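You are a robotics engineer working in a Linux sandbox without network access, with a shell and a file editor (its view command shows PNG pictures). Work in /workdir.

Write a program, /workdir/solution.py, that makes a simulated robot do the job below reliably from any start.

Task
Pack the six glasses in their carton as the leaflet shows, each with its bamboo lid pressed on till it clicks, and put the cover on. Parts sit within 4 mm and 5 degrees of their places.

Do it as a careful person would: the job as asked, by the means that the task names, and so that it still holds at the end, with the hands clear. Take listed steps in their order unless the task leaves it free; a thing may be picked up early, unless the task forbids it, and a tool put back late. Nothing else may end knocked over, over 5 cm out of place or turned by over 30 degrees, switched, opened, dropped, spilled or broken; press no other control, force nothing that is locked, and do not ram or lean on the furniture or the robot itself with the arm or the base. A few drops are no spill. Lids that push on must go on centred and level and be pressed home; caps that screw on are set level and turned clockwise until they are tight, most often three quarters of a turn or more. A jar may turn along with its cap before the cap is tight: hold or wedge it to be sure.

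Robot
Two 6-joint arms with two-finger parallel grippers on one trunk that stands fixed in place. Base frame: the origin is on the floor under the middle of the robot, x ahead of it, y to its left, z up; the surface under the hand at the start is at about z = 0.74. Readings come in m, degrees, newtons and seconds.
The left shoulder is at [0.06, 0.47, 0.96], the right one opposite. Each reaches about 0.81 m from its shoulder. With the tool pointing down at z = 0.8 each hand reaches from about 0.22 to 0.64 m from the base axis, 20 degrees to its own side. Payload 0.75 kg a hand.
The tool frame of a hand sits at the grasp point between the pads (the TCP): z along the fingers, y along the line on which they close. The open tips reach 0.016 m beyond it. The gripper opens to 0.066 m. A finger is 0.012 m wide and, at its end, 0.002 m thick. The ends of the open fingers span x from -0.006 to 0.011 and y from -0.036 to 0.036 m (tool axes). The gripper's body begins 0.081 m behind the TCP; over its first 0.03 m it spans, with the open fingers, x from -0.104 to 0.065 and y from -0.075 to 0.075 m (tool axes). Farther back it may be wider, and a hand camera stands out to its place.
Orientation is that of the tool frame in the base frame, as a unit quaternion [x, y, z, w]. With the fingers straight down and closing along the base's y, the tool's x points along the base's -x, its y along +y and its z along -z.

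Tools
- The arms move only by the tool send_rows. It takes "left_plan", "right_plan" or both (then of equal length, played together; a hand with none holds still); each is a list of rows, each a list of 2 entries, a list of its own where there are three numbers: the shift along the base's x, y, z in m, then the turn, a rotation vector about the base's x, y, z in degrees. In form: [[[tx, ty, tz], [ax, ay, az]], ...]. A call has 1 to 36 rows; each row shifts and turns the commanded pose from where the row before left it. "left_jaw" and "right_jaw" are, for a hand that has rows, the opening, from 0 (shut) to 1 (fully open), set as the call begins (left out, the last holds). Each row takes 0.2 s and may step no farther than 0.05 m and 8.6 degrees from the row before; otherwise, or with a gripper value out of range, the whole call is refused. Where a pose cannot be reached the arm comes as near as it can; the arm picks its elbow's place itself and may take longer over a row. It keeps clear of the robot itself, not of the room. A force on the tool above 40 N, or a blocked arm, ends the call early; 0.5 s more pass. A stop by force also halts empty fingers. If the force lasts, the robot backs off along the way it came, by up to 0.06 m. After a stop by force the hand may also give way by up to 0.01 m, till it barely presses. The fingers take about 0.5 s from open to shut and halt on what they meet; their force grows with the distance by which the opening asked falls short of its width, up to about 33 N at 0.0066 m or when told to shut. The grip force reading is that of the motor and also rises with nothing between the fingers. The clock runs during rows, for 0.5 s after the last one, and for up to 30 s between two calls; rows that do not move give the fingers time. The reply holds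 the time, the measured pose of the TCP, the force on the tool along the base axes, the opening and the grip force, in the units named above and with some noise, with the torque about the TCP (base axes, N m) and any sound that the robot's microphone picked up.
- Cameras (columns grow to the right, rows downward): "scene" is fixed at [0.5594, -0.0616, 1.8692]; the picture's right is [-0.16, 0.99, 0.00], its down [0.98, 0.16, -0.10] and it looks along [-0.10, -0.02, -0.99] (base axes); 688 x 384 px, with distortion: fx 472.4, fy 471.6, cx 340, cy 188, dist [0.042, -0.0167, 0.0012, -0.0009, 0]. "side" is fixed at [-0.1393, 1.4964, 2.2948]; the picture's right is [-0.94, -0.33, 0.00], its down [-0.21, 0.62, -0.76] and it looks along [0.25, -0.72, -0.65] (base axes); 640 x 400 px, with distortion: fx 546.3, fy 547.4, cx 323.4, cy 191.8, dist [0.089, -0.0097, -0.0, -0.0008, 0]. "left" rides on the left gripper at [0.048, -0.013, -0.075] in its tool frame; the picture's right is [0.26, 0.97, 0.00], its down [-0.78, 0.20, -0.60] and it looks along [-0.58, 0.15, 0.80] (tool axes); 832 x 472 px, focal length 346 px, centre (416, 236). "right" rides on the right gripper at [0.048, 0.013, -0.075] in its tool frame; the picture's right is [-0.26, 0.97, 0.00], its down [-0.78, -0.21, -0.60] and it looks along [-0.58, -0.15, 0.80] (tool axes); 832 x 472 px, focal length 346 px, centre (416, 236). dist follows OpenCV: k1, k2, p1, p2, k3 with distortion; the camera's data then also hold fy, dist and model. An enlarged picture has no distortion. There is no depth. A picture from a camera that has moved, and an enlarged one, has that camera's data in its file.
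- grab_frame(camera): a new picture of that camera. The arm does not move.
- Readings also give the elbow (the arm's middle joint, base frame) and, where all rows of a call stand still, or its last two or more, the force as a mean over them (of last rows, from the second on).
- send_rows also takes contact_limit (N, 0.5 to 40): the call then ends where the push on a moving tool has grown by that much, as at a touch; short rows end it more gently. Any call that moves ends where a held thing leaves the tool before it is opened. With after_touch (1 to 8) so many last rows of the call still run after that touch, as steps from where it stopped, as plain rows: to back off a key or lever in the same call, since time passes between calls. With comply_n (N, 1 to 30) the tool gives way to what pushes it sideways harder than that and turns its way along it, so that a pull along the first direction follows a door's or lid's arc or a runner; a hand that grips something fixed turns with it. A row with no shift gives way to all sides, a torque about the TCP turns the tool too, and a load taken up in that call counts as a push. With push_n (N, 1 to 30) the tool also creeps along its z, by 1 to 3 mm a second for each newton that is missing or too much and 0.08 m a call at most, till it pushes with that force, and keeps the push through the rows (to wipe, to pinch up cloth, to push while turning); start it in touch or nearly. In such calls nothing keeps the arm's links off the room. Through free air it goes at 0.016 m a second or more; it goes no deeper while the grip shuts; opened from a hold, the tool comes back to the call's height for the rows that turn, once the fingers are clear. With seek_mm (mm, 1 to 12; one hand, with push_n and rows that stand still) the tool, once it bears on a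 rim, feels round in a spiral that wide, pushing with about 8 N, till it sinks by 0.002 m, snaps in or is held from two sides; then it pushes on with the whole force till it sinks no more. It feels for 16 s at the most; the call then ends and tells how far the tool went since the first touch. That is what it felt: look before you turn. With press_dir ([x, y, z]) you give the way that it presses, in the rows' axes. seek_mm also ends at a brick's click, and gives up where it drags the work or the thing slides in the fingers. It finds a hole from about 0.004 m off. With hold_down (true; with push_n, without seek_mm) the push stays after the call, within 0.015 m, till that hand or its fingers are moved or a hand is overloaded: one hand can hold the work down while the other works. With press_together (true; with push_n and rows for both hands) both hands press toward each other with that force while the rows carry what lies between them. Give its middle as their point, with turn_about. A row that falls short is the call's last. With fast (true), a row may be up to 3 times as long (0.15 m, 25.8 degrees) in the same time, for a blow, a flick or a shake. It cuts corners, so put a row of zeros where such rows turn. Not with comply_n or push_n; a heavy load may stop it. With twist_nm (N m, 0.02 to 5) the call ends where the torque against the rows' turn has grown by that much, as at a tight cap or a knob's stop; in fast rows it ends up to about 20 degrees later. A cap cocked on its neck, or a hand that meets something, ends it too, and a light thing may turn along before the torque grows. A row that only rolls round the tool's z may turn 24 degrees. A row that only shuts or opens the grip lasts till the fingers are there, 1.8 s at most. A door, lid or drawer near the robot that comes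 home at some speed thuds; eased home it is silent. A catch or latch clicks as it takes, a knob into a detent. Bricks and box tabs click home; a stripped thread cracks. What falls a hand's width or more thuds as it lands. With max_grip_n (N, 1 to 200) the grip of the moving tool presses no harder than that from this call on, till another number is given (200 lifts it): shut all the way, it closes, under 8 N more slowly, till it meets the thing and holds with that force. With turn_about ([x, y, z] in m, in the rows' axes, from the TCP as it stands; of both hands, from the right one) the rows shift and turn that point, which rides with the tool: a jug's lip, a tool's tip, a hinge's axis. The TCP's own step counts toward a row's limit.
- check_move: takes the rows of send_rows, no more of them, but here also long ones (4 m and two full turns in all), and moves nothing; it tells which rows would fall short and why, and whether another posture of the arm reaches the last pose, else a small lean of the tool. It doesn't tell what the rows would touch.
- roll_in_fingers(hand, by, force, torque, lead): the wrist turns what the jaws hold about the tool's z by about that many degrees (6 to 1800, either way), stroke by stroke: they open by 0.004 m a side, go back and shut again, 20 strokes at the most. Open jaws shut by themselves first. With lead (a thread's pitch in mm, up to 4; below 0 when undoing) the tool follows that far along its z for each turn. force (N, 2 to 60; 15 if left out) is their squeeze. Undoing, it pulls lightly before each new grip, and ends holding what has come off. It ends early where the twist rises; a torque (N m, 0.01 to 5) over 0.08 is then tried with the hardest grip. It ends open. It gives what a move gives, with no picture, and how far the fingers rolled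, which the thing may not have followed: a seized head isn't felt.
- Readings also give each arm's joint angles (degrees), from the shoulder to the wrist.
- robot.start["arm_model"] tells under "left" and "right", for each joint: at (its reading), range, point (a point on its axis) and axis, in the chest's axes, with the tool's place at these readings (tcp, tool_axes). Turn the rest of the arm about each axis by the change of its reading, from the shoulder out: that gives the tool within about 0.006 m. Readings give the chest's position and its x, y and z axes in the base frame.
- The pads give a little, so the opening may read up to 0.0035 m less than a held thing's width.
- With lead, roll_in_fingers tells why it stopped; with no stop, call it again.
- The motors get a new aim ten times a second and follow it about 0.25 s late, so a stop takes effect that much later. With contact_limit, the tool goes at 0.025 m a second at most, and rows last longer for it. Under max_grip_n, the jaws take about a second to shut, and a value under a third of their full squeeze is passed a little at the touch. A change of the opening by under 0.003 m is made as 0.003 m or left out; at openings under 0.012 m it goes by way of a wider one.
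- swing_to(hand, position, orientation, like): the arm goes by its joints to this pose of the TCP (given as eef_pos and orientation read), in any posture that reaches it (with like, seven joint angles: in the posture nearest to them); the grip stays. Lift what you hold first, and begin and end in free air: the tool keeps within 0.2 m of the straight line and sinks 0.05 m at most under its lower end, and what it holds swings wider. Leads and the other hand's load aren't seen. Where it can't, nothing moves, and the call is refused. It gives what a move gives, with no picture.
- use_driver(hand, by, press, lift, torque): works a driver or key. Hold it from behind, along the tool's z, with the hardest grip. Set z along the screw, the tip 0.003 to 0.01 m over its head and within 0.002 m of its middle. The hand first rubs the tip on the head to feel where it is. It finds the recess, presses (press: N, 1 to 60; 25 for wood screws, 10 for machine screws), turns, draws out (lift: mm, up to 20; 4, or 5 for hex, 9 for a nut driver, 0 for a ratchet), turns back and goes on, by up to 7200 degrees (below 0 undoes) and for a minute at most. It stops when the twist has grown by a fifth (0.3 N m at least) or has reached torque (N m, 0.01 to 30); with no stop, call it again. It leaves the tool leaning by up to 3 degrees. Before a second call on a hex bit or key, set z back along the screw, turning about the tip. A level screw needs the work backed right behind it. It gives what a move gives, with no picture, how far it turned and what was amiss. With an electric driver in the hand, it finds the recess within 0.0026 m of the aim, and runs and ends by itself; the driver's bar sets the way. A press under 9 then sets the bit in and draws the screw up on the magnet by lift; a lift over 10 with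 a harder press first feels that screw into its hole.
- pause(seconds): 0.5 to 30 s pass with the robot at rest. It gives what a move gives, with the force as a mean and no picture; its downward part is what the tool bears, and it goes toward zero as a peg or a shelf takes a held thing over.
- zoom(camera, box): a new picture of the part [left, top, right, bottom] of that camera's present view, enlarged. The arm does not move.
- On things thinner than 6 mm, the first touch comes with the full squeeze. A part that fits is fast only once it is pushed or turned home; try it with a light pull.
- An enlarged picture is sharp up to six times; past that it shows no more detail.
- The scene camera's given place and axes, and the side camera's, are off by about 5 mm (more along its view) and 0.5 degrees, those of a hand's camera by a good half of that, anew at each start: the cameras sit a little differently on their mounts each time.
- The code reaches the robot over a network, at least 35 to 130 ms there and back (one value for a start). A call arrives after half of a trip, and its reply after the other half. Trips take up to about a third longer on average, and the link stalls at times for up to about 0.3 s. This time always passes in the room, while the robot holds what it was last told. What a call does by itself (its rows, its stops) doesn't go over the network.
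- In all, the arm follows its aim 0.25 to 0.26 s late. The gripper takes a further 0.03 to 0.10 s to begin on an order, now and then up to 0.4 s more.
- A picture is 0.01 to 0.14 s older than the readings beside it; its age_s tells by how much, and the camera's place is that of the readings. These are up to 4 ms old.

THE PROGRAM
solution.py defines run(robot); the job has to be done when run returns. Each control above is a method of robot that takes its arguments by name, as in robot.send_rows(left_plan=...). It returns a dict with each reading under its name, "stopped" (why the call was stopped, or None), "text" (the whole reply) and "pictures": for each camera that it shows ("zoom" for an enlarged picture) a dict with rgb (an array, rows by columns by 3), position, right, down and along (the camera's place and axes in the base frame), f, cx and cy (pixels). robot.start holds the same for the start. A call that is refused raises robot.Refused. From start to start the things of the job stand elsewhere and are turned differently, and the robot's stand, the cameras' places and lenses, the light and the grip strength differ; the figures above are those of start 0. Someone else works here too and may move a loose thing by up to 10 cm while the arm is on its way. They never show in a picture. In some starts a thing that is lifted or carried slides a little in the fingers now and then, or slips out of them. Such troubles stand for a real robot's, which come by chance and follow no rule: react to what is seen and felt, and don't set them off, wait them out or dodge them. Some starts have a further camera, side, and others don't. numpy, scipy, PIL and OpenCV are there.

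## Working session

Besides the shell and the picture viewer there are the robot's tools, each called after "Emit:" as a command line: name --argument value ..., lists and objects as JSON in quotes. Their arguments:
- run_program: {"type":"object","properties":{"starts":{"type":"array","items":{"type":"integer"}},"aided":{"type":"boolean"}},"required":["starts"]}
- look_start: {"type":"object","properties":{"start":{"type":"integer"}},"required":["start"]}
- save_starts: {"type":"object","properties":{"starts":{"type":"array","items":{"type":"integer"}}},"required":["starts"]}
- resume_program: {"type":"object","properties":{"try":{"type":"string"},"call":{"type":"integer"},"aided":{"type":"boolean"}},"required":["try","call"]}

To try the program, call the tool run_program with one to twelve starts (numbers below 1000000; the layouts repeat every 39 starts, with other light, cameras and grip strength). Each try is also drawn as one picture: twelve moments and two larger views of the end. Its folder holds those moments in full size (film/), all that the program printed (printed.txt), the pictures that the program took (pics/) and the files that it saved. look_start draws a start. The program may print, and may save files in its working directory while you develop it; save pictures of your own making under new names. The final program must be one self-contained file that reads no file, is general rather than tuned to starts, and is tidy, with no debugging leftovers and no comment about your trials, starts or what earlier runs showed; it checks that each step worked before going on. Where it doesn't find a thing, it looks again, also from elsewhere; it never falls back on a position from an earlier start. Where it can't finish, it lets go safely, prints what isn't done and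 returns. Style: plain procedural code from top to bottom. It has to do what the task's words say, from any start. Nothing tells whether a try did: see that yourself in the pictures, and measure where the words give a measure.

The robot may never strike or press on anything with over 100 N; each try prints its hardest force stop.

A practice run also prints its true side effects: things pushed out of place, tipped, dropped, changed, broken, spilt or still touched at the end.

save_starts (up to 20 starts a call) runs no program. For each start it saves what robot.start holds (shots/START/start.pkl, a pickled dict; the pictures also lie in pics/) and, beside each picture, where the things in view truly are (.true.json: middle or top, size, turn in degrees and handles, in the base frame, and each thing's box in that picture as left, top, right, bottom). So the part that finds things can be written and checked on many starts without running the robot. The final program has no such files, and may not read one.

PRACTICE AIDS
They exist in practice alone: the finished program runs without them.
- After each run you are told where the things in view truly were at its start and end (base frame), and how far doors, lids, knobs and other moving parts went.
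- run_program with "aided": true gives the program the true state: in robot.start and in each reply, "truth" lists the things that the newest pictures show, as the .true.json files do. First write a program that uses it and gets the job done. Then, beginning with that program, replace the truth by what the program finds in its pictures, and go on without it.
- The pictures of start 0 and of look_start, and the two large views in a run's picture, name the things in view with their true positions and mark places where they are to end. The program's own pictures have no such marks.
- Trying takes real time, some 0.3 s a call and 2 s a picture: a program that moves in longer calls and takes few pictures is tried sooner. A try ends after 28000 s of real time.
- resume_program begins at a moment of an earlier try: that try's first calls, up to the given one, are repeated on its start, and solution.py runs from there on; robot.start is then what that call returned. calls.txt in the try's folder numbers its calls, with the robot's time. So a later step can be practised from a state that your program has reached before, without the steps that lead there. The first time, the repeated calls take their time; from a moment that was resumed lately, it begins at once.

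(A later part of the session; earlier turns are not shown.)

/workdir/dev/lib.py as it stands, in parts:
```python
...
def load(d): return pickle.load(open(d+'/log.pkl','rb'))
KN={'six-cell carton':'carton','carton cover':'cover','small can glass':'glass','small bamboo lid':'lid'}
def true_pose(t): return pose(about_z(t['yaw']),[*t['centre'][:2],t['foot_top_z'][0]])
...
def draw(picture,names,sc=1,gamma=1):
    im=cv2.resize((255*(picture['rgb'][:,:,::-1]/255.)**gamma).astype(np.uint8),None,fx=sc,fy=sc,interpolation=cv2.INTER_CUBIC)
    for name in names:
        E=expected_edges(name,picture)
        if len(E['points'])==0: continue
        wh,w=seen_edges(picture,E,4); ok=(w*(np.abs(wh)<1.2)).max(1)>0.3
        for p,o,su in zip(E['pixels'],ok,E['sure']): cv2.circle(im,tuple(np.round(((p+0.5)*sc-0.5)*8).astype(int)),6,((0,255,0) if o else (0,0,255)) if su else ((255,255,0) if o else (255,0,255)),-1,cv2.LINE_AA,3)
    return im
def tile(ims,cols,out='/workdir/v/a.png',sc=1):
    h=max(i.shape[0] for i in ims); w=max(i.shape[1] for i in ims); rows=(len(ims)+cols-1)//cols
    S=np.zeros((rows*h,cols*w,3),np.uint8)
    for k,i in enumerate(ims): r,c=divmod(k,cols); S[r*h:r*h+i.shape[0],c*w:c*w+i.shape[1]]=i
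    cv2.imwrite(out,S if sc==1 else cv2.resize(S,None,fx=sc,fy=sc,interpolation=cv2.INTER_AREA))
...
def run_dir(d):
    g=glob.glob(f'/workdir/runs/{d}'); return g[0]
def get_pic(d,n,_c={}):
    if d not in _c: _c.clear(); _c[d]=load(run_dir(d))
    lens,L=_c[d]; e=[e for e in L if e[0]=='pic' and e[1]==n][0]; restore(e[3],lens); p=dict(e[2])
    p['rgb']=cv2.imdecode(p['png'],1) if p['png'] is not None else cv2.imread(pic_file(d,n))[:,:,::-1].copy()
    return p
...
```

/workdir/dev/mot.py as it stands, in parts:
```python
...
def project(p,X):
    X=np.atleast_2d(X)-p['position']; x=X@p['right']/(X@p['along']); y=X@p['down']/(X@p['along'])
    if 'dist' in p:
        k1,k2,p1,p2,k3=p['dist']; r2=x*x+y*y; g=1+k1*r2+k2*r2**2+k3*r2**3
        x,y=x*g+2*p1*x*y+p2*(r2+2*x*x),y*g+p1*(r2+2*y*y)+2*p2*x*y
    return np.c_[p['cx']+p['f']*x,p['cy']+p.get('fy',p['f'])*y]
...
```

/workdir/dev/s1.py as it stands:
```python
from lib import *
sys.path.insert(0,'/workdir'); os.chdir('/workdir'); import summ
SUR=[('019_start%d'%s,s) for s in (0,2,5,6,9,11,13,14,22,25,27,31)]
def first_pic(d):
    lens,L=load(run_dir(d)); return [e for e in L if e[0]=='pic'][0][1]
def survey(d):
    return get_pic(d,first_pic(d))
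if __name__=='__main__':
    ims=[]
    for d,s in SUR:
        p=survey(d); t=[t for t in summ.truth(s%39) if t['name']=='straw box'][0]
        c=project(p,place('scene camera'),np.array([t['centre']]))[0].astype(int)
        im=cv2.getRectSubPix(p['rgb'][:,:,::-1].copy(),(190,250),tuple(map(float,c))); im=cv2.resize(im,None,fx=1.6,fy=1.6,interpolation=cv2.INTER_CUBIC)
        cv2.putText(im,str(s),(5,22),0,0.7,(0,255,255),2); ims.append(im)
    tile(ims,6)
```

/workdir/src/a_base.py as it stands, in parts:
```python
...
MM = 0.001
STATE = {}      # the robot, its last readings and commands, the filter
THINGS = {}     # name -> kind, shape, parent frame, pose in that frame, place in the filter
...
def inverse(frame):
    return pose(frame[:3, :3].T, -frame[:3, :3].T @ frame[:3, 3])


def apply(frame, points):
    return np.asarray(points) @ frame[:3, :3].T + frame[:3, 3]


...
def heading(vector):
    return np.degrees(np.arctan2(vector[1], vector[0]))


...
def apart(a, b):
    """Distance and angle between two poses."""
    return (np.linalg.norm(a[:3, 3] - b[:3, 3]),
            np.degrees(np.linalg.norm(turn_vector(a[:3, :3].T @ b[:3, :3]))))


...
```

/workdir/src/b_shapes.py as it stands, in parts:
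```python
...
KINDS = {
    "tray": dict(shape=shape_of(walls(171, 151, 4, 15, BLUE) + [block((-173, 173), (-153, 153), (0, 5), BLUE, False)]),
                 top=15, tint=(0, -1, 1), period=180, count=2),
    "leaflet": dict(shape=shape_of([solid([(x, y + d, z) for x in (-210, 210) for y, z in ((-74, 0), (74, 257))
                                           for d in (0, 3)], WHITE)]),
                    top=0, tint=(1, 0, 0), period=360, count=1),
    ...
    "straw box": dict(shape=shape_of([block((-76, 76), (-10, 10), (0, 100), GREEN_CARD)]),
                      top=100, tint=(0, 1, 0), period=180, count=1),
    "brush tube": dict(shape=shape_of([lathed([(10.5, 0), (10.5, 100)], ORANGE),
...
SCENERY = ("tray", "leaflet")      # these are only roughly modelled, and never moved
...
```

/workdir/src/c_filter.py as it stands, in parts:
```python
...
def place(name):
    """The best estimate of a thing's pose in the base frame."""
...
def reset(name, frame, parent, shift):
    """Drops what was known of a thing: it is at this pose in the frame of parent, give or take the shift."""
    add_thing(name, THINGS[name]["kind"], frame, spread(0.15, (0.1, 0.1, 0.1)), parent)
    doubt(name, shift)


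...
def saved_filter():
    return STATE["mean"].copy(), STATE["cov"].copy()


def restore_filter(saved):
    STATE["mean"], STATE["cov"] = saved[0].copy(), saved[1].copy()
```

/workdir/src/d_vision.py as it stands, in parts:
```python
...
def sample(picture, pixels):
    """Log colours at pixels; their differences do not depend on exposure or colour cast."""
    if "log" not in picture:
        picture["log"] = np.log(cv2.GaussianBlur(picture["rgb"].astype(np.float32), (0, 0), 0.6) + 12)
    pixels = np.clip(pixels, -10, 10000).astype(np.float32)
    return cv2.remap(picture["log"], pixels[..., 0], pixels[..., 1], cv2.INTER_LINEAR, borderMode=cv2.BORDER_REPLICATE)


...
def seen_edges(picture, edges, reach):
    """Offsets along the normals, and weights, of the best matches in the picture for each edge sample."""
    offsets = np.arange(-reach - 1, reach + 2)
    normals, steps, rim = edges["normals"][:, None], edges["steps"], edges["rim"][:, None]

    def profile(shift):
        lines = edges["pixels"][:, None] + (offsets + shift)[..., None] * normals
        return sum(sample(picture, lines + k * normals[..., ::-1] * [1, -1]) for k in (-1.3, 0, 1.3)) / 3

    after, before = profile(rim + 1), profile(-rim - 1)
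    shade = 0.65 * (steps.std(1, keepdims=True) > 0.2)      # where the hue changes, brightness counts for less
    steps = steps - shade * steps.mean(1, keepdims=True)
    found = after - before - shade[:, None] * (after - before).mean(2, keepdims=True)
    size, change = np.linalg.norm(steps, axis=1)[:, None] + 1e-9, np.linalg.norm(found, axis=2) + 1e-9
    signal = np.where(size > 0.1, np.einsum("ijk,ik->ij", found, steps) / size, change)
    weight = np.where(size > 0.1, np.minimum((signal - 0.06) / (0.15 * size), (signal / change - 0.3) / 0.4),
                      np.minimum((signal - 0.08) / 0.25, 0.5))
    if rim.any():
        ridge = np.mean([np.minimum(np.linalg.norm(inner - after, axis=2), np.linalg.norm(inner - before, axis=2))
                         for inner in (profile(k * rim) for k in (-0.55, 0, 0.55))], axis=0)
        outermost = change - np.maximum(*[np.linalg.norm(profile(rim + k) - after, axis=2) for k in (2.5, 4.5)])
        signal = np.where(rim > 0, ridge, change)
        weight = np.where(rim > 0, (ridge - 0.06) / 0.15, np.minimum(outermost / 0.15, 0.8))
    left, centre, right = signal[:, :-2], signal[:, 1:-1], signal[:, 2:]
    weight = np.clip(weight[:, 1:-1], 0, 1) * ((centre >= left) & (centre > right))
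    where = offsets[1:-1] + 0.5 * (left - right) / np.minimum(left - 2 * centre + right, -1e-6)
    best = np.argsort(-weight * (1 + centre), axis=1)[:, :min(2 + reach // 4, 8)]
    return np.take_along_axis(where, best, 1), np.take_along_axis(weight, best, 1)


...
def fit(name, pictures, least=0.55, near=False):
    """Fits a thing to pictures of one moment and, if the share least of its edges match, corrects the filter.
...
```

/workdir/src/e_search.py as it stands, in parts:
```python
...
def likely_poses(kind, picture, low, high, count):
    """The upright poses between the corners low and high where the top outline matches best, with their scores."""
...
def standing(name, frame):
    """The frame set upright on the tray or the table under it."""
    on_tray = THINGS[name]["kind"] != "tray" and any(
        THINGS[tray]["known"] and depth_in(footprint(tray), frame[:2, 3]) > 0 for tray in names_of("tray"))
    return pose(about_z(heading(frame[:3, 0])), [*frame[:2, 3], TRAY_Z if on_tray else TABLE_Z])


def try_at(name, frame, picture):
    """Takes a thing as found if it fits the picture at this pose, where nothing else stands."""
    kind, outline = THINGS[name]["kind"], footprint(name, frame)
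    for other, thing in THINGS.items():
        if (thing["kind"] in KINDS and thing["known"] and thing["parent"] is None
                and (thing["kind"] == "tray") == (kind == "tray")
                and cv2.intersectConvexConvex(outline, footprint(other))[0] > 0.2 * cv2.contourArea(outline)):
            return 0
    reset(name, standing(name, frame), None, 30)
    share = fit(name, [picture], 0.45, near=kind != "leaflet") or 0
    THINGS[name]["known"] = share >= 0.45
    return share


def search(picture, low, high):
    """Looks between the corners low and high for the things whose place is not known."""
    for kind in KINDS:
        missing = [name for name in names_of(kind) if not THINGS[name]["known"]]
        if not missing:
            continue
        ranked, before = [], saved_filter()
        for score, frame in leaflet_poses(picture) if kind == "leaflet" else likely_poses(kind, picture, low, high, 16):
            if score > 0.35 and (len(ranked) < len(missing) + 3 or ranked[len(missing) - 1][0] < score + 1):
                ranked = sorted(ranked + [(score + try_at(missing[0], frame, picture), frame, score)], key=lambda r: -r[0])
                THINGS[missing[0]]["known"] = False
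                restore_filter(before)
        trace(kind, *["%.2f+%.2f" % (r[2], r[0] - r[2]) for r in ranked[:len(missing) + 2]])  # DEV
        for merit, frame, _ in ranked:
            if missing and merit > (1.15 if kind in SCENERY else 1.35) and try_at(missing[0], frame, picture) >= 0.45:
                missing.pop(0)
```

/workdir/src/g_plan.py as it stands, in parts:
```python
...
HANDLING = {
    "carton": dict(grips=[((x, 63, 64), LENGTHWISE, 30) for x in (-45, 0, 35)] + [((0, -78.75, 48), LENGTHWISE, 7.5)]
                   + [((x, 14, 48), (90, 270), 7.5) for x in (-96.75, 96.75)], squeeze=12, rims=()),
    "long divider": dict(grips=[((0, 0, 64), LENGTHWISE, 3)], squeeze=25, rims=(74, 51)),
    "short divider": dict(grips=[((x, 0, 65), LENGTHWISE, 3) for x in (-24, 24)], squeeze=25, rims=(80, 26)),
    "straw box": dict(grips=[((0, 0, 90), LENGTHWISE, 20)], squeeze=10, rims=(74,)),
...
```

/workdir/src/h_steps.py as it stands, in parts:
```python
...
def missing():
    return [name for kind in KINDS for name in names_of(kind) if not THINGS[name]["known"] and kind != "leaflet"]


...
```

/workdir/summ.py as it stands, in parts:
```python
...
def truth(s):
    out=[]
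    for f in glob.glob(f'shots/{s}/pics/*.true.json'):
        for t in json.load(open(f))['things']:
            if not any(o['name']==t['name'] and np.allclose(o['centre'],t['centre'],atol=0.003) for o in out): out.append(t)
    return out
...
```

View /workdir/v/a.png

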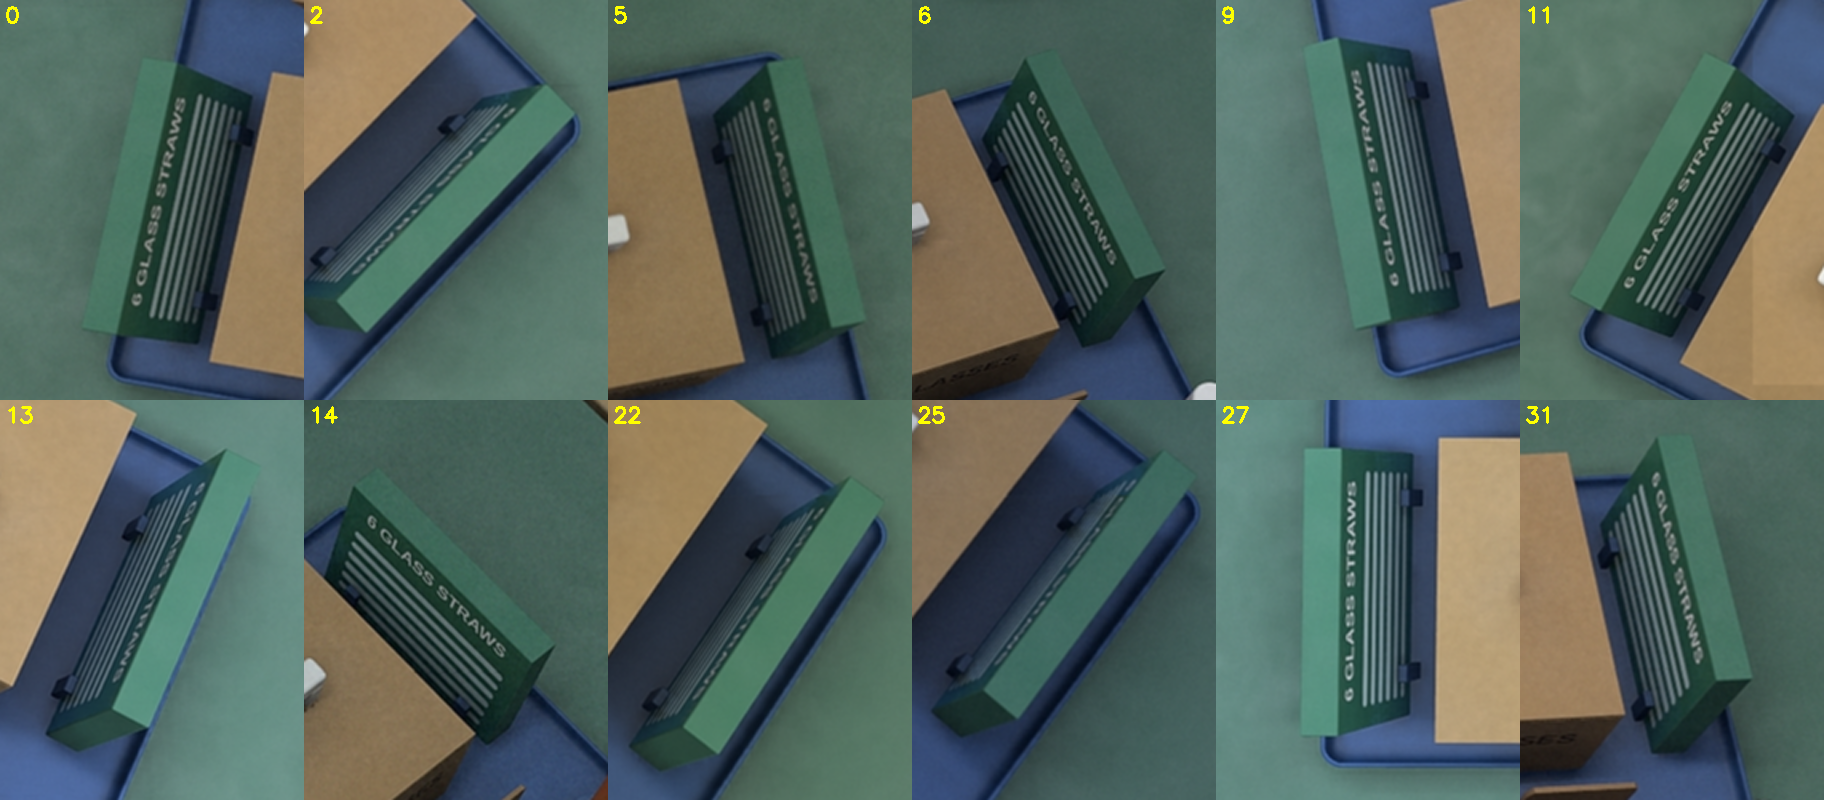

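```bash
cd /workdir/dev; cat > s2.py <<'E'
from s1 import *
for d,s in SUR:
    p=survey(d); T=summ.truth(s%39); t=[t for t in T if t['name']=='straw box'][0]
    reset('straw box',true_pose(t),None,3); THINGS['straw box']['known']=True
    r=fit('straw box',[p],0.3); F=place('straw box'); cam=place('scene camera')
    e=apply(inverse(F),cam[:3,3]); sg=np.sign(e[1])
    def col(pts): return np.median(sample(p,project(p,cam,apply(F,np.array(pts)*MM))[None])[0],0)
    xs=np.linspace(-50,50,20)
    top=col([(x,0,100) for x in xs]); tab=col([(x,-sg*22,100) for x in xs]); side=col([(x,sg*10,92) for x in xs])
    print(s,'%.2f'%r,(top-tab).round(2),(top-side).round(2),np.exp(top).round()-12,np.exp(tab).round()-12, t['size'])
E
python3 s2.py
```

```text
0 0.92 [-0.06  0.09  0.03] [0.18 0.37 0.34] [ 74. 119. 100.] [ 80. 108.  97.] [0.152, 0.02, 0.1]
2 0.93 [0.16 0.33 0.26] [0.28 0.39 0.26] [ 82. 130. 110.] [69. 90. 83.] [0.152, 0.02, 0.1]
5 0.92 [-0.07  0.09  0.02] [0.34 0.49 0.44] [ 67. 108.  87.] [73. 97. 85.] [0.152, 0.02, 0.1]
6 0.91 [-0.06  0.1   0.05] [0.24 0.38 0.38] [ 61. 100.  86.] [66. 89. 81.] [0.152, 0.02, 0.1]
9 0.77 [-0.76 -0.63 -0.62] [-0.9  -0.5  -0.65] [32. 64. 57.] [ 82. 131. 115.] [0.152, 0.02, 0.1]
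11 0.94 [-0.06  0.11  0.05] [0.21 0.35 0.32] [ 77. 122. 100.] [ 83. 109.  95.] [0.152, 0.02, 0.1]
13 0.88 [-0.01  0.16  0.1 ] [0.48 0.59 0.46] [ 89. 145. 128.] [ 89. 122. 115.] [0.152, 0.02, 0.1]
14 0.95 [-0.07  0.08  0.03] [0.3  0.37 0.38] [ 62. 102.  88.] [67. 93. 85.] [0.152, 0.02, 0.1]
22 0.35 [-0.61 -0.79 -0.46] [-0.07  0.03 -0.03] [37. 50. 59.] [ 77. 124. 100.] [0.152, 0.02, 0.1]
25 0.96 [0.36 0.5  0.14] [0.08 0.26 0.12] [ 64. 106.  96.] [41. 60. 82.] [0.152, 0.02, 0.1]
27 0.96 [-0.01  0.14  0.08] [0.21 0.34 0.29] [ 89. 148. 130.] [ 91. 127. 119.] [0.152, 0.02, 0.1]
31 0.92 [0.08 0.21 0.17] [0.01 0.2  0.16] [ 73. 117. 100.] [67. 92. 83.] [0.152, 0.02, 0.1]
```

```bash
cd /workdir/dev; cat > s3.py <<'E'
from s1 import *
ims=[]
for d,s in [x for x in SUR if x[1] in (6,14,22,2)]:
    p=survey(d); cam=place('scene camera')
    low,high=(0.2,-0.7),(0.85,0.62)
    ys,xs=np.meshgrid(np.arange(0.62,-0.7,-0.0015),np.arange(0.85,0.2,-0.0015))
    px=project(p,cam,np.c_[xs.ravel(),ys.ravel(),np.full(xs.size,0.755)]).reshape(*xs.shape,2).astype(np.float32)
    im=cv2.remap(p['rgb'][:,:,::-1].copy(),px[...,0],px[...,1],cv2.INTER_LINEAR)
    for k,(sc,F) in enumerate(likely_poses('tray',p,low,high,4)):
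        c=apply(F,np.array([(175,155,0),(-175,155,0),(-175,-155,0),(175,-155,0)])*MM)
        q=np.c_[(0.62-c[:,1])/0.0015,(0.85-c[:,0])/0.0015].astype(np.int32)
        cv2.polylines(im,[q],True,[(0,0,255),(0,255,255),(255,0,255),(255,255,255)][k],1); print(s,round(sc,2),F[:2,3],round(heading(F[:3,0])))
    ims.append(im)
tile(ims,2)
E
python3 s3.py
```

```text
2 0.55 [0.418 0.294] 178
2 0.51 [ 0.43  -0.358] 0
2 0.33 [ 0.477 -0.358] 0
2 0.3 [ 0.518 -0.358] 0
6 0.53 [0.534 0.198] 174
6 0.39 [ 0.541 -0.442] 0
6 0.29 [0.606 0.194] 176
6 0.28 [0.522 0.114] 174
14 0.57 [0.481 0.326] 4
14 0.32 [ 0.497 -0.298] 0
14 0.3 [0.557 0.334] 4
14 0.28 [0.485 0.241] 2
22 0.57 [0.406 0.182] 178
22 0.44 [ 0.426 -0.418] 0
22 0.31 [ 0.481 -0.418] 0
22 0.3 [ 0.522 -0.418] 0
```

View /workdir/v/a.png

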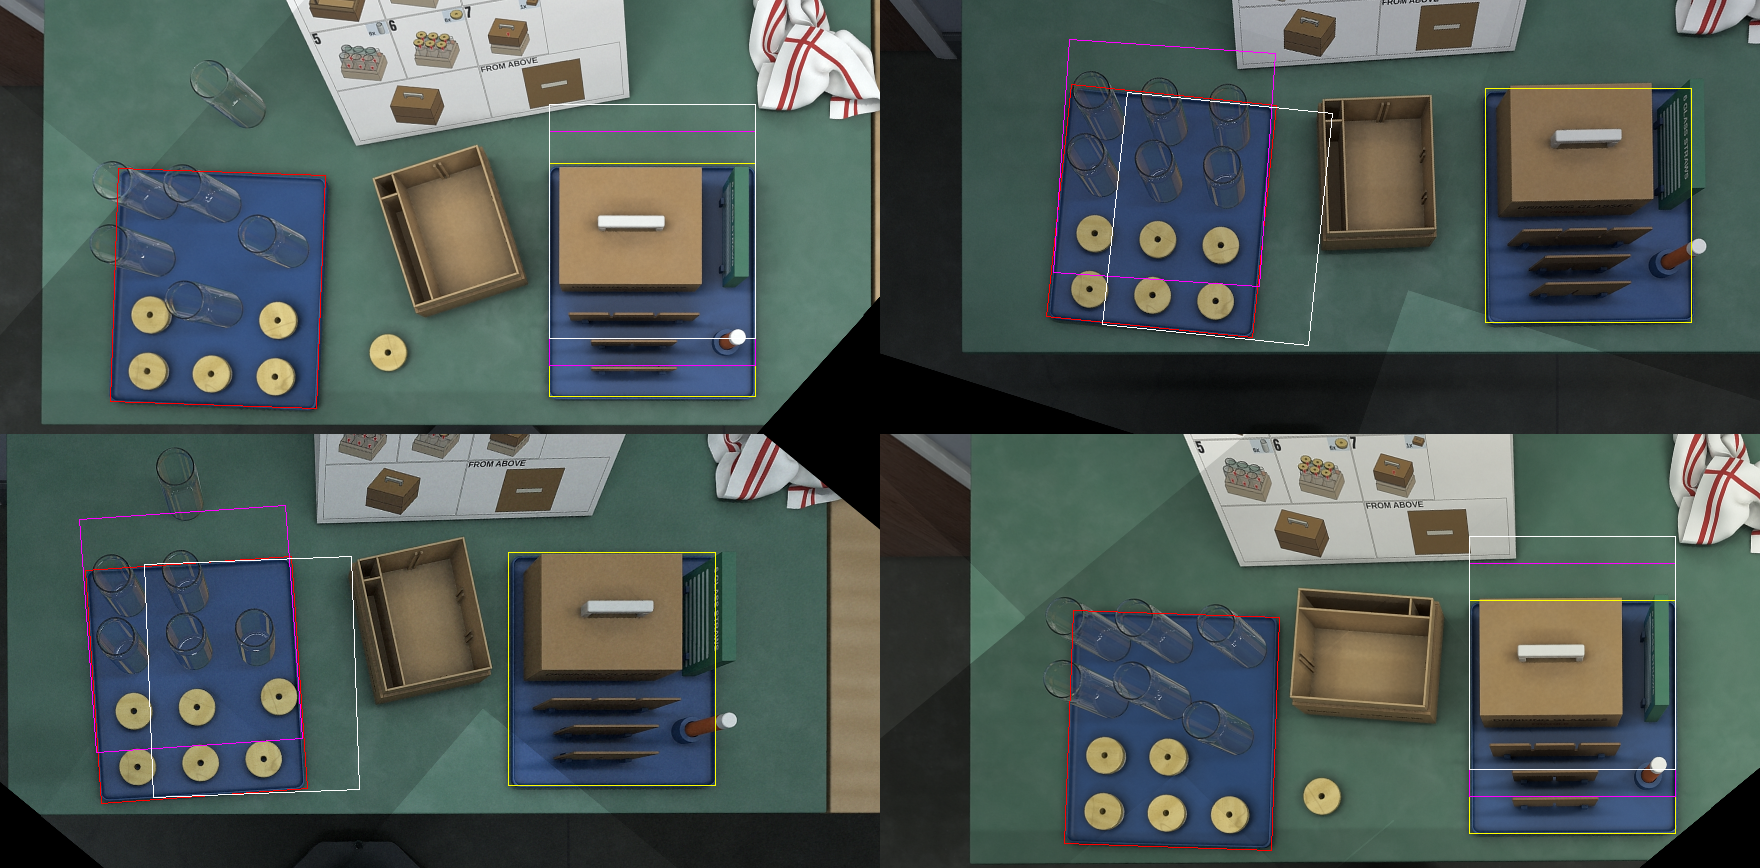

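```bash
cd /workdir; cp -r src src_old3; python3 - <<'E'
import re
def sub(f,a,b):
    s=open(f).read(); assert s.count(a)==1,(f,a,s.count(a)); open(f,'w').write(s.replace(a,b))
sub('src/b_shapes.py','top=100, tint=(0, 1, 0)','top=100, tint=(-2, 2.5, 0)')
sub('src/d_vision.py','''                         for inner in (profile(k * rim) for k in (-0.55, 0, 0.55))], axis=0)
''','''                         for inner in (profile(k * rim) for k in (-0.55, 0, 0.55))], axis=0) - RK * change
''')
open('src/d_vision.py','a').write('RK=0.3\n')
E
cd dev; cat > s4.py <<'E'
from s1 import *
import lib
G=lib.__dict__
for k in os.environ:
    if k.startswith('P_'): G[k[2:]]=eval(os.environ[k])
KS=os.environ.get('K','straw box,glass,lid').split(',')
ALL=SUR+[('018_start7',7),('018_start28',28)]
def extra(d):
    lens,L=load(run_dir(d)); return [e[1] for e in L if e[0]=='pic' and e[2]['png'] is not None and e[2]['camera']=='side camera'][:1]
for d,s in ALL:
  for n in [first_pic(d)]+(extra(d) if os.environ.get('SIDE') else []):
    p=get_pic(d,n); T=summ.truth(s%39); STATE.setdefault('failures',0)
    for t in THINGS.values():
        if t['kind'] in KINDS: t['known']=False
    out=[]; G['trace']=lambda *a: out.append(' '.join(a)) if a[0] in KS else 0
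    search(p,(0.2,-0.7),(0.85,0.62))
    off=np.array([t['centre'][:2] for t in T if t['name']=='carton cover'][0])-place('cover')[:2,3]
    bad=[]
    for name,t in THINGS.items():
        if t['kind'] in HANDLING and t['known']:
            e=min([np.linalg.norm(place(name)[:2,3]+off-u['centre'][:2]) for u in T if KN.get(u['name'],u['name'])==t['kind']] or [0])
            if e>0.008: bad.append((name,round(e*1e3),place(name)[:2,3].round(2)))
    print(s,p['camera'][:4],'|'.join(out),'MISSING' if missing() else '',*missing(),'BAD' if bad else '',*bad,flush=True)
E
(P_RK=0.3 K="straw box,glass" python3 s4.py > /tmp/o1 & P_RK=0.15 K=glass python3 s4.py > /tmp/o2; wait); cat /tmp/o1 /tmp/o2
```

```text
0 scen straw box 0.62+0.63 0.61+0.31 0.60+0.30|glass 0.91+0.98 0.88+1.00 0.88+1.00 0.90+0.96 0.89+0.96 0.87+0.97 0.39+0.20 MISSING straw box BAD ('lid 2', 75, array([0.3 , 0.27])) ('lid 3', 77, array([0.3 , 0.18])) ('lid 5', 8, array([0.39, 0.27])) ('lid 6', 78, array([0.3 , 0.08]))
2 scen straw box 0.67+0.93 0.57+0.01 0.56+0.00|glass 0.86+0.96 0.65+0.93 0.62+0.82 0.61+0.79 0.63+0.72 0.60+0.71 0.35+0.34 0.35+0.30 MISSING tray 2 glass 5 glass 6 BAD ('lid 3', 84, array([0.3 , 0.39])) ('lid 4', 125, array([0.3, 0.3])) ('lid 6', 85, array([0.29, 0.2 ]))
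5 scen straw box 0.65+0.60 0.54+0.25 0.54+0.24|glass 0.87+0.99 0.86+0.98 0.88+0.95 0.85+0.97 0.86+0.92 0.85+0.92 0.44+0.27 0.42+0.21 MISSING straw box BAD ('lid 1', 84, array([0.36, 0.17])) ('lid 3', 84, array([0.36, 0.27])) ('lid 4', 100, array([0.36, 0.08]))
6 scen straw box 0.68+0.64 0.68+0.54 0.56+0.57|glass 0.90+1.00 0.86+1.00 0.89+0.97 0.90+0.96 0.88+0.96 0.86+0.96 0.46+0.31 0.38+0.32 MISSING tray 2 straw box BAD ('lid 2', 84, array([0.4 , 0.22])) ('lid 4', 85, array([0.4 , 0.13])) ('lid 6', 84, array([0.41, 0.31]))
9 scen straw box 0.60+0.51 0.59+0.49 0.53+0.08|glass 0.91+1.00 0.91+1.00 0.91+1.00 0.90+0.98 0.89+0.98 0.85+0.89 0.36+0.31 0.37+0.29 MISSING straw box BAD ('lid 2', 85, array([0.31, 0.23])) ('lid 3', 85, array([0.31, 0.32])) ('lid 5', 129, array([0.31, 0.13]))
11 scen straw box 0.61+0.61 0.58+0.32 0.55+0.30|glass 0.92+1.00 0.90+1.00 0.90+1.00 0.90+0.95 0.89+0.96 0.86+0.96 0.36+0.08 0.35+0.05 MISSING straw box BAD ('lid 3', 81, array([0.36, 0.19])) ('lid 5', 80, array([0.35, 0.38])) ('lid 6', 80, array([0.35, 0.28]))
13 scen straw box 0.70+0.87 0.71+0.61 0.56+0.01|glass 0.83+0.95 0.70+0.98 0.65+0.93 0.66+0.88 0.66+0.87 0.60+0.78 0.38+0.31 0.39+0.26 MISSING tray 2 BAD ('lid 2', 89, array([0.3 , 0.34])) ('lid 5', 88, array([0.3 , 0.25])) ('lid 6', 122, array([0.3 , 0.15]))
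14 scen straw box 0.51+0.94 0.59+0.49 0.64+0.40|glass 0.93+1.00 0.92+1.00 0.92+0.99 0.91+0.99 0.91+0.99 0.91+0.98 0.44+0.47 0.42+0.36 MISSING tray 2 BAD ('lid 1', 98, array([0.36, 0.23])) ('lid 3', 87, array([0.35, 0.32])) ('lid 4', 87, array([0.35, 0.41]))
22 scen straw box 0.71+0.85 0.75+0.75 0.70+0.35|glass 0.78+0.93 0.66+0.86 0.60+0.88 0.57+0.89 0.55+0.81 0.54+0.75 0.40+0.24 0.39+0.24 MISSING tray 1 tray 2 glass 6 BAD ('straw box', 184, array([ 0.39, -0.39])) ('lid 4', 88, array([0.3 , 0.29])) ('lid 5', 87, array([0.29, 0.2 ])) ('lid 6', 131, array([0.29, 0.1 ]))
25 scen straw box 0.69+0.96 0.71+0.67 0.71+0.66|glass 0.72+0.96 0.55+0.84 0.53+0.78 0.53+0.70 0.49+0.72 0.47+0.73 0.39+0.27 0.39+0.24 MISSING tray 2 glass 3 glass 4 glass 5 glass 6 BAD ('lid 1', 85, array([0.3 , 0.19])) ('lid 2', 86, array([0.3 , 0.28])) ('lid 6', 130, array([0.3 , 0.09]))
27 scen straw box 0.62+0.59 0.46+0.54 0.46+0.12|glass 0.92+1.00 0.90+1.00 0.89+0.98 0.90+0.96 0.86+0.95 0.85+0.96 0.37+0.36 0.45+0.21 MISSING straw box BAD ('lid 1', 82, array([0.4 , 0.18])) ('lid 3', 81, array([0.41, 0.27])) ('lid 6', 80, array([0.41, 0.36]))
31 scen straw box 0.62+0.92 0.66+0.04 0.68+0.00|glass 0.89+0.98 0.57+0.94 0.57+0.88 0.53+0.84 0.50+0.85 0.42+0.80 0.40+0.22 0.36+0.27 MISSING tray 2 glass 5 glass 6 BAD ('lid 1', 125, array([0.3 , 0.18])) ('lid 4', 88, array([0.3 , 0.28])) ('lid 5', 88, array([0.3 , 0.37]))
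7 scen straw box 0.67+0.59 0.51+0.49 0.51+0.46|glass 0.91+1.00 0.89+0.99 0.88+0.98 0.84+0.97 0.85+0.95 0.82+0.97 0.39+0.38 0.35+0.29 MISSING straw box BAD ('glass 5', 8, array([0.54, 0.38])) ('glass 6', 9, array([0.46, 0.38])) ('lid 2', 91, array([0.29, 0.38])) ('lid 3', 89, array([0.29, 0.19])) ('lid 4', 89, array([0.29, 0.28])) ('lid 5', 9, array([0.37, 0.38]))
28 scen straw box 0.63+0.60 0.58+0.31 0.57+0.31|glass 0.93+0.99 0.90+1.00 0.91+0.98 0.90+0.98 0.87+1.00 0.87+0.97 0.39+0.10 MISSING straw box BAD ('lid 3', 85, array([0.31, 0.41])) ('lid 5', 120, array([0.3 , 0.22])) ('lid 6', 85, array([0.3 , 0.32]))
0 scen glass 0.91+1.00 0.89+0.99 0.88+1.00 0.90+0.98 0.88+1.00 0.87+0.99 0.39+0.20 MISSING straw box BAD ('lid 2', 75, array([0.3 , 0.27])) ('lid 3', 77, array([0.3 , 0.18])) ('lid 5', 8, array([0.39, 0.27])) ('lid 6', 77, array([0.3 , 0.08]))
2 scen glass 0.86+0.98 0.65+0.95 0.61+0.84 0.62+0.83 0.63+0.75 0.60+0.77 0.37+0.95 0.37+0.93 MISSING tray 2 BAD ('lid 2', 83, array([0.3 , 0.39])) ('lid 4', 125, array([0.29, 0.3 ])) ('lid 6', 84, array([0.29, 0.21]))
5 scen glass 0.87+1.00 0.88+0.98 0.86+1.00 0.86+0.99 0.85+0.99 0.85+0.97 0.44+0.35 0.42+0.30 MISSING straw box BAD ('lid 1', 83, array([0.36, 0.17])) ('lid 3', 83, array([0.36, 0.27])) ('lid 4', 100, array([0.36, 0.08]))
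6 scen glass 0.90+1.00 0.89+1.00 0.90+0.99 0.86+1.00 0.88+0.98 0.86+0.98 0.46+0.49 0.38+0.45 MISSING tray 2 straw box BAD ('lid 2', 84, array([0.4 , 0.22])) ('lid 4', 85, array([0.4 , 0.13])) ('lid 6', 84, array([0.41, 0.31]))
9 scen glass 0.91+1.00 0.91+1.00 0.91+1.00 0.90+1.00 0.89+1.00 0.85+0.92 0.37+0.42 0.36+0.41 MISSING straw box BAD ('lid 2', 85, array([0.31, 0.23])) ('lid 3', 85, array([0.31, 0.32])) ('lid 5', 129, array([0.31, 0.13]))
11 scen glass 0.92+1.00 0.90+1.00 0.90+1.00 0.90+0.99 0.89+0.99 0.86+0.98 0.35+0.86 0.36+0.84 MISSING straw box BAD ('lid 3', 81, array([0.36, 0.19])) ('lid 5', 80, array([0.35, 0.28])) ('lid 6', 80, array([0.35, 0.38]))
13 scen glass 0.83+0.96 0.70+0.99 0.65+0.94 0.66+0.90 0.66+0.89 0.60+0.80 0.39+0.88 0.38+0.88 MISSING tray 2 BAD ('lid 2', 89, array([0.3 , 0.34])) ('lid 5', 88, array([0.3 , 0.25])) ('lid 6', 122, array([0.3 , 0.15]))
14 scen glass 0.93+1.00 0.92+1.00 0.92+1.00 0.91+1.00 0.91+1.00 0.91+0.99 0.42+0.82 0.40+0.76 MISSING tray 2 BAD ('lid 1', 98, array([0.36, 0.23])) ('lid 3', 87, array([0.35, 0.32])) ('lid 4', 86, array([0.35, 0.41]))
22 scen glass 0.78+0.95 0.66+0.89 0.60+0.91 0.57+0.91 0.55+0.86 0.40+0.95 0.39+0.94 0.54+0.77 MISSING tray 1 tray 2 glass 6 BAD ('straw box', 184, array([ 0.39, -0.39])) ('lid 4', 88, array([0.3 , 0.29])) ('lid 5', 87, array([0.29, 0.2 ])) ('lid 6', 131, array([0.29, 0.1 ]))
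25 scen glass 0.72+0.97 0.55+0.86 0.39+0.95 0.53+0.79 0.39+0.93 0.37+0.95 0.49+0.77 0.53+0.72 MISSING tray 2 glass 3 glass 4 glass 5 glass 6 BAD ('lid 1', 85, array([0.3 , 0.19])) ('lid 2', 86, array([0.3 , 0.28])) ('lid 6', 130, array([0.3 , 0.09]))
27 scen glass 0.92+1.00 0.90+1.00 0.89+1.00 0.90+0.99 0.86+0.99 0.85+0.99 0.45+0.38 0.37+0.44 MISSING straw box BAD ('lid 1', 82, array([0.4 , 0.18])) ('lid 2', 81, array([0.41, 0.27])) ('lid 6', 80, array([0.41, 0.36]))
31 scen glass 0.89+0.99 0.57+0.95 0.57+0.90 0.53+0.85 0.50+0.87 0.42+0.83 0.40+0.80 0.36+0.33 MISSING tray 2 glass 6 BAD ('lid 2', 125, array([0.3 , 0.18])) ('lid 4', 88, array([0.3 , 0.28])) ('lid 6', 87, array([0.3 , 0.37]))
7 scen glass 0.91+1.00 0.89+1.00 0.88+0.99 0.84+0.99 0.85+0.98 0.82+0.98 0.39+0.46 0.35+0.44 MISSING straw box BAD ('glass 1', 8, array([0.66, 0.32])) ('glass 5', 9, array([0.54, 0.38])) ('glass 6', 10, array([0.45, 0.38])) ('lid 2', 92, array([0.29, 0.38])) ('lid 3', 90, array([0.29, 0.28])) ('lid 4', 90, array([0.29, 0.19])) ('lid 5', 10, array([0.37, 0.38])) ('lid 6', 8, array([0.37, 0.28]))
28 scen glass 0.93+1.00 0.90+1.00 0.91+0.99 0.90+1.00 0.87+1.00 0.87+0.99 0.39+0.25 MISSING straw box BAD ('lid 3', 85, array([0.31, 0.41])) ('lid 5', 85, array([0.31, 0.32])) ('lid 6', 120, array([0.3 , 0.22]))
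```

```bash
cd /workdir; python3 - <<'E'
def sub(f,a,b):
    s=open(f).read(); assert s.count(a)==1,(f,a,s.count(a)); open(f,'w').write(s.replace(a,b))
sub('src/e_search.py','''    reset(name, standing(name, frame), None, 30)
    share = fit(name, [picture], 0.45, near=kind != "leaflet") or 0''','''    reset(name, standing(name, frame), None, SD if kind == "straw box" else 30)
    share = fit(name, [picture], 0.45, near=kind not in ("leaflet", "straw box")) or 0''')
open('src/e_search.py','a').write('SD=12\n')
sub('src/e_search.py','if score > 0.35 and','if score > (0.25 if kind == "tray" else 0.35) and')
sub('src/e_search.py','merit > (1.15 if kind in SCENERY else 1.35)','merit > {"tray": 0.75, "leaflet": 1.3, "glass": 1.1}.get(kind, 1.35)')
sub('dev/s4.py',"if e>0.008: bad","if e>0.011 and not (t['kind']=='lid' and place(name)[0,3]<0.42): bad")
sub('dev/s4.py',"KS=os","if 'TINT' in G: KINDS['straw box']['tint']=G['TINT']\nKS=os")
E
cd dev; (P_TINT="(0,1,0)" K="straw box,tray" python3 s4.py > /tmp/o1 & P_TINT="(-2,2.5,0)" K="straw box" python3 s4.py > /tmp/o2; wait); cat /tmp/o1 /tmp/o2
```

```text
0 scen tray 0.66+0.77 0.50+0.76 0.29+0.44 0.31+0.36|straw box 0.72+0.62 0.48+0.82 0.64+0.63 MISSING straw box 
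2 scen tray 0.55+0.65 0.51+0.61 0.33+0.46 0.26+0.51|straw box 0.74+0.84 0.67+0.84 0.64+0.84  
5 scen tray 0.54+0.74 0.51+0.77 0.27+0.51 0.27+0.36|straw box 0.63+0.83 0.62+0.81 0.62+0.75  BAD ('straw box', 214, array([ 0.42, -0.37]))
6 scen tray 0.53+0.76 0.39+0.62 0.28+0.37 0.27+0.38|straw box 0.63+0.65 0.54+0.56 0.61+0.43 MISSING straw box 
9 scen tray 0.66+0.85 0.53+0.68 0.29+0.55 0.26+0.46|straw box 0.70+0.51 0.49+0.61 0.46+0.53 MISSING straw box 
11 scen tray 0.55+0.74 0.56+0.71 0.35+0.47 0.30+0.33|straw box 0.51+0.81 0.67+0.61 0.65+0.48 MISSING straw box 
13 scen tray 0.64+0.72 0.45+0.58 0.26+0.48 0.29+0.32|straw box 0.60+0.97 0.60+0.92 0.59+0.66  BAD ('straw box', 327, array([ 0.25, -0.3 ]))
14 scen tray 0.57+0.81 0.30+0.34 0.27+0.36 0.28+0.34|straw box 0.59+0.94 0.61+0.91 0.55+0.67 MISSING tray 2 
22 scen tray 0.57+0.57 0.44+0.54 0.28+0.54 0.31+0.38|straw box 0.81+0.98 0.68+0.75 0.69+0.71  
25 scen tray 0.57+0.64 0.41+0.63 0.30+0.39 0.27+0.39|straw box 0.75+0.99 0.69+0.85 0.69+0.76  
27 scen tray 0.51+0.85 0.57+0.68 0.36+0.42 0.27+0.44|straw box 0.68+0.59 0.65+0.44 0.48+0.57 MISSING straw box 
31 scen tray 0.57+0.71 0.44+0.63 0.25+0.49 0.26+0.47|straw box 0.70+0.67 0.77+0.54 0.76+0.54  
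7 scen tray 0.55+0.83 0.58+0.71 0.31+0.58 0.28+0.43|straw box 0.73+0.60 0.64+0.64 0.62+0.65 MISSING straw box 
28 scen tray 0.61+0.84 0.52+0.74 0.34+0.40 0.31+0.41|straw box 0.71+0.60 0.51+0.74 0.48+0.74 MISSING straw box 
0 scen straw box 0.62+0.63 0.61+0.49 0.47+0.63 MISSING straw box 
2 scen straw box 0.71+0.84 0.60+0.84 0.54+0.78  
5 scen straw box 0.54+0.82 0.54+0.81 0.49+0.83  BAD ('straw box', 214, array([ 0.42, -0.37]))
6 scen straw box 0.57+0.65 0.69+0.43 0.68+0.43 MISSING straw box 
9 scen straw box 0.56+0.87 0.53+0.76 0.60+0.51  BAD ('straw box', 192, array([ 0.44, -0.3 ]))
11 scen straw box 0.61+0.61 0.43+0.50 0.55+0.30 MISSING straw box 
13 scen straw box 0.70+0.66 0.48+0.54 0.49+0.52  
14 scen straw box 0.51+0.94 0.52+0.92 0.52+0.88 MISSING tray 2 
22 scen straw box 0.76+0.98 0.60+0.52 0.70+0.41  
25 scen straw box 0.70+0.99 0.71+0.42 0.72+0.41  
27 scen straw box 0.62+0.59 0.52+0.62 0.46+0.57 MISSING straw box 
31 scen straw box 0.60+0.67 0.66+0.54 0.66+0.54 MISSING straw box 
7 scen straw box 0.67+0.59 0.51+0.52 0.44+0.53 MISSING straw box 
28 scen straw box 0.63+0.60 0.44+0.46 0.58+0.31 MISSING straw box 
```

```bash
cd /workdir; python3 - <<'E'
def sub(f,a,b):
    s=open(f).read(); assert s.count(a)==1,(f,a,s.count(a)); open(f,'w').write(s.replace(a,b))
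sub('src/e_search.py','''    reset(name, standing(name, frame), None, SD if kind == "straw box" else 30)
    share = fit(name, [picture], 0.45, near=kind not in ("leaflet", "straw box")) or 0''','''    reset(name, standing(name, frame), None, 30)
    share = fit(name, [picture], 0.45, near=kind != "leaflet") or 0''')
sub('src/e_search.py','SD=12\n','')
E
cd dev; cat > s5.py <<'E'
from s1 import *
import lib
G=lib.__dict__; G['trace']=lambda *a:0
ims=[]
for d,s in [x for x in SUR if x[1] in (0,5,6,9,22,27)]:
    p=survey(d); T=summ.truth(s%39); STATE['failures']=0
    search(p,(0.2,-0.7),(0.85,0.62)); THINGS['straw box']['known']=False
    t=[t for t in T if t['name']=='straw box'][0]
    off=np.array([t['centre'][:2] for t in T if t['name']=='carton cover'][0])-place('cover')[:2,3]
    F0=true_pose(t); F0[:2,3]-=off
    c=project(p,place('scene camera'),np.array([t['centre']]))[0]
    b=saved_filter()
    C=likely_poses('straw box',p,(0.2,-0.7),(0.85,0.62),16)
    print(s,[(round(sc,2),(apply(inverse(F0),F[:3,3])[:2]*1e3).round().tolist()) for sc,F in C if apart(F,F0)[0]<0.04])
    for F in [min(C,key=lambda c:apart(c[1],F0)[0])[1],F0]:
        sh=try_at('straw box',F,p); THINGS['straw box']['known']=True
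        im=draw(p,['straw box'],sc=2); im=cv2.getRectSubPix(im,(300,440),tuple(map(float,2*c))); cv2.putText(im,'%d %.2f'%(s,sh),(5,22),0,0.7,(0,255,255),2); ims.append(im)
        THINGS['straw box']['known']=False; restore_filter(b)
tile(ims,6)
E
python3 s5.py
```

```text
0 [(np.float32(0.63), [-2.0, 1.0])]
5 [(np.float32(0.62), [-0.0, 3.0])]
6 [(np.float32(0.56), [-1.0, 3.0]), (np.float32(0.54), [-23.0, 31.0])]
9 [(np.float32(0.59), [0.0, 1.0])]
22 [(np.float32(0.76), [1.0, 0.0])]
27 [(np.float32(0.55), [-1.0, 3.0]), (np.float32(0.49), [1.0, 29.0]), (np.float32(0.46), [15.0, 29.0])]
```

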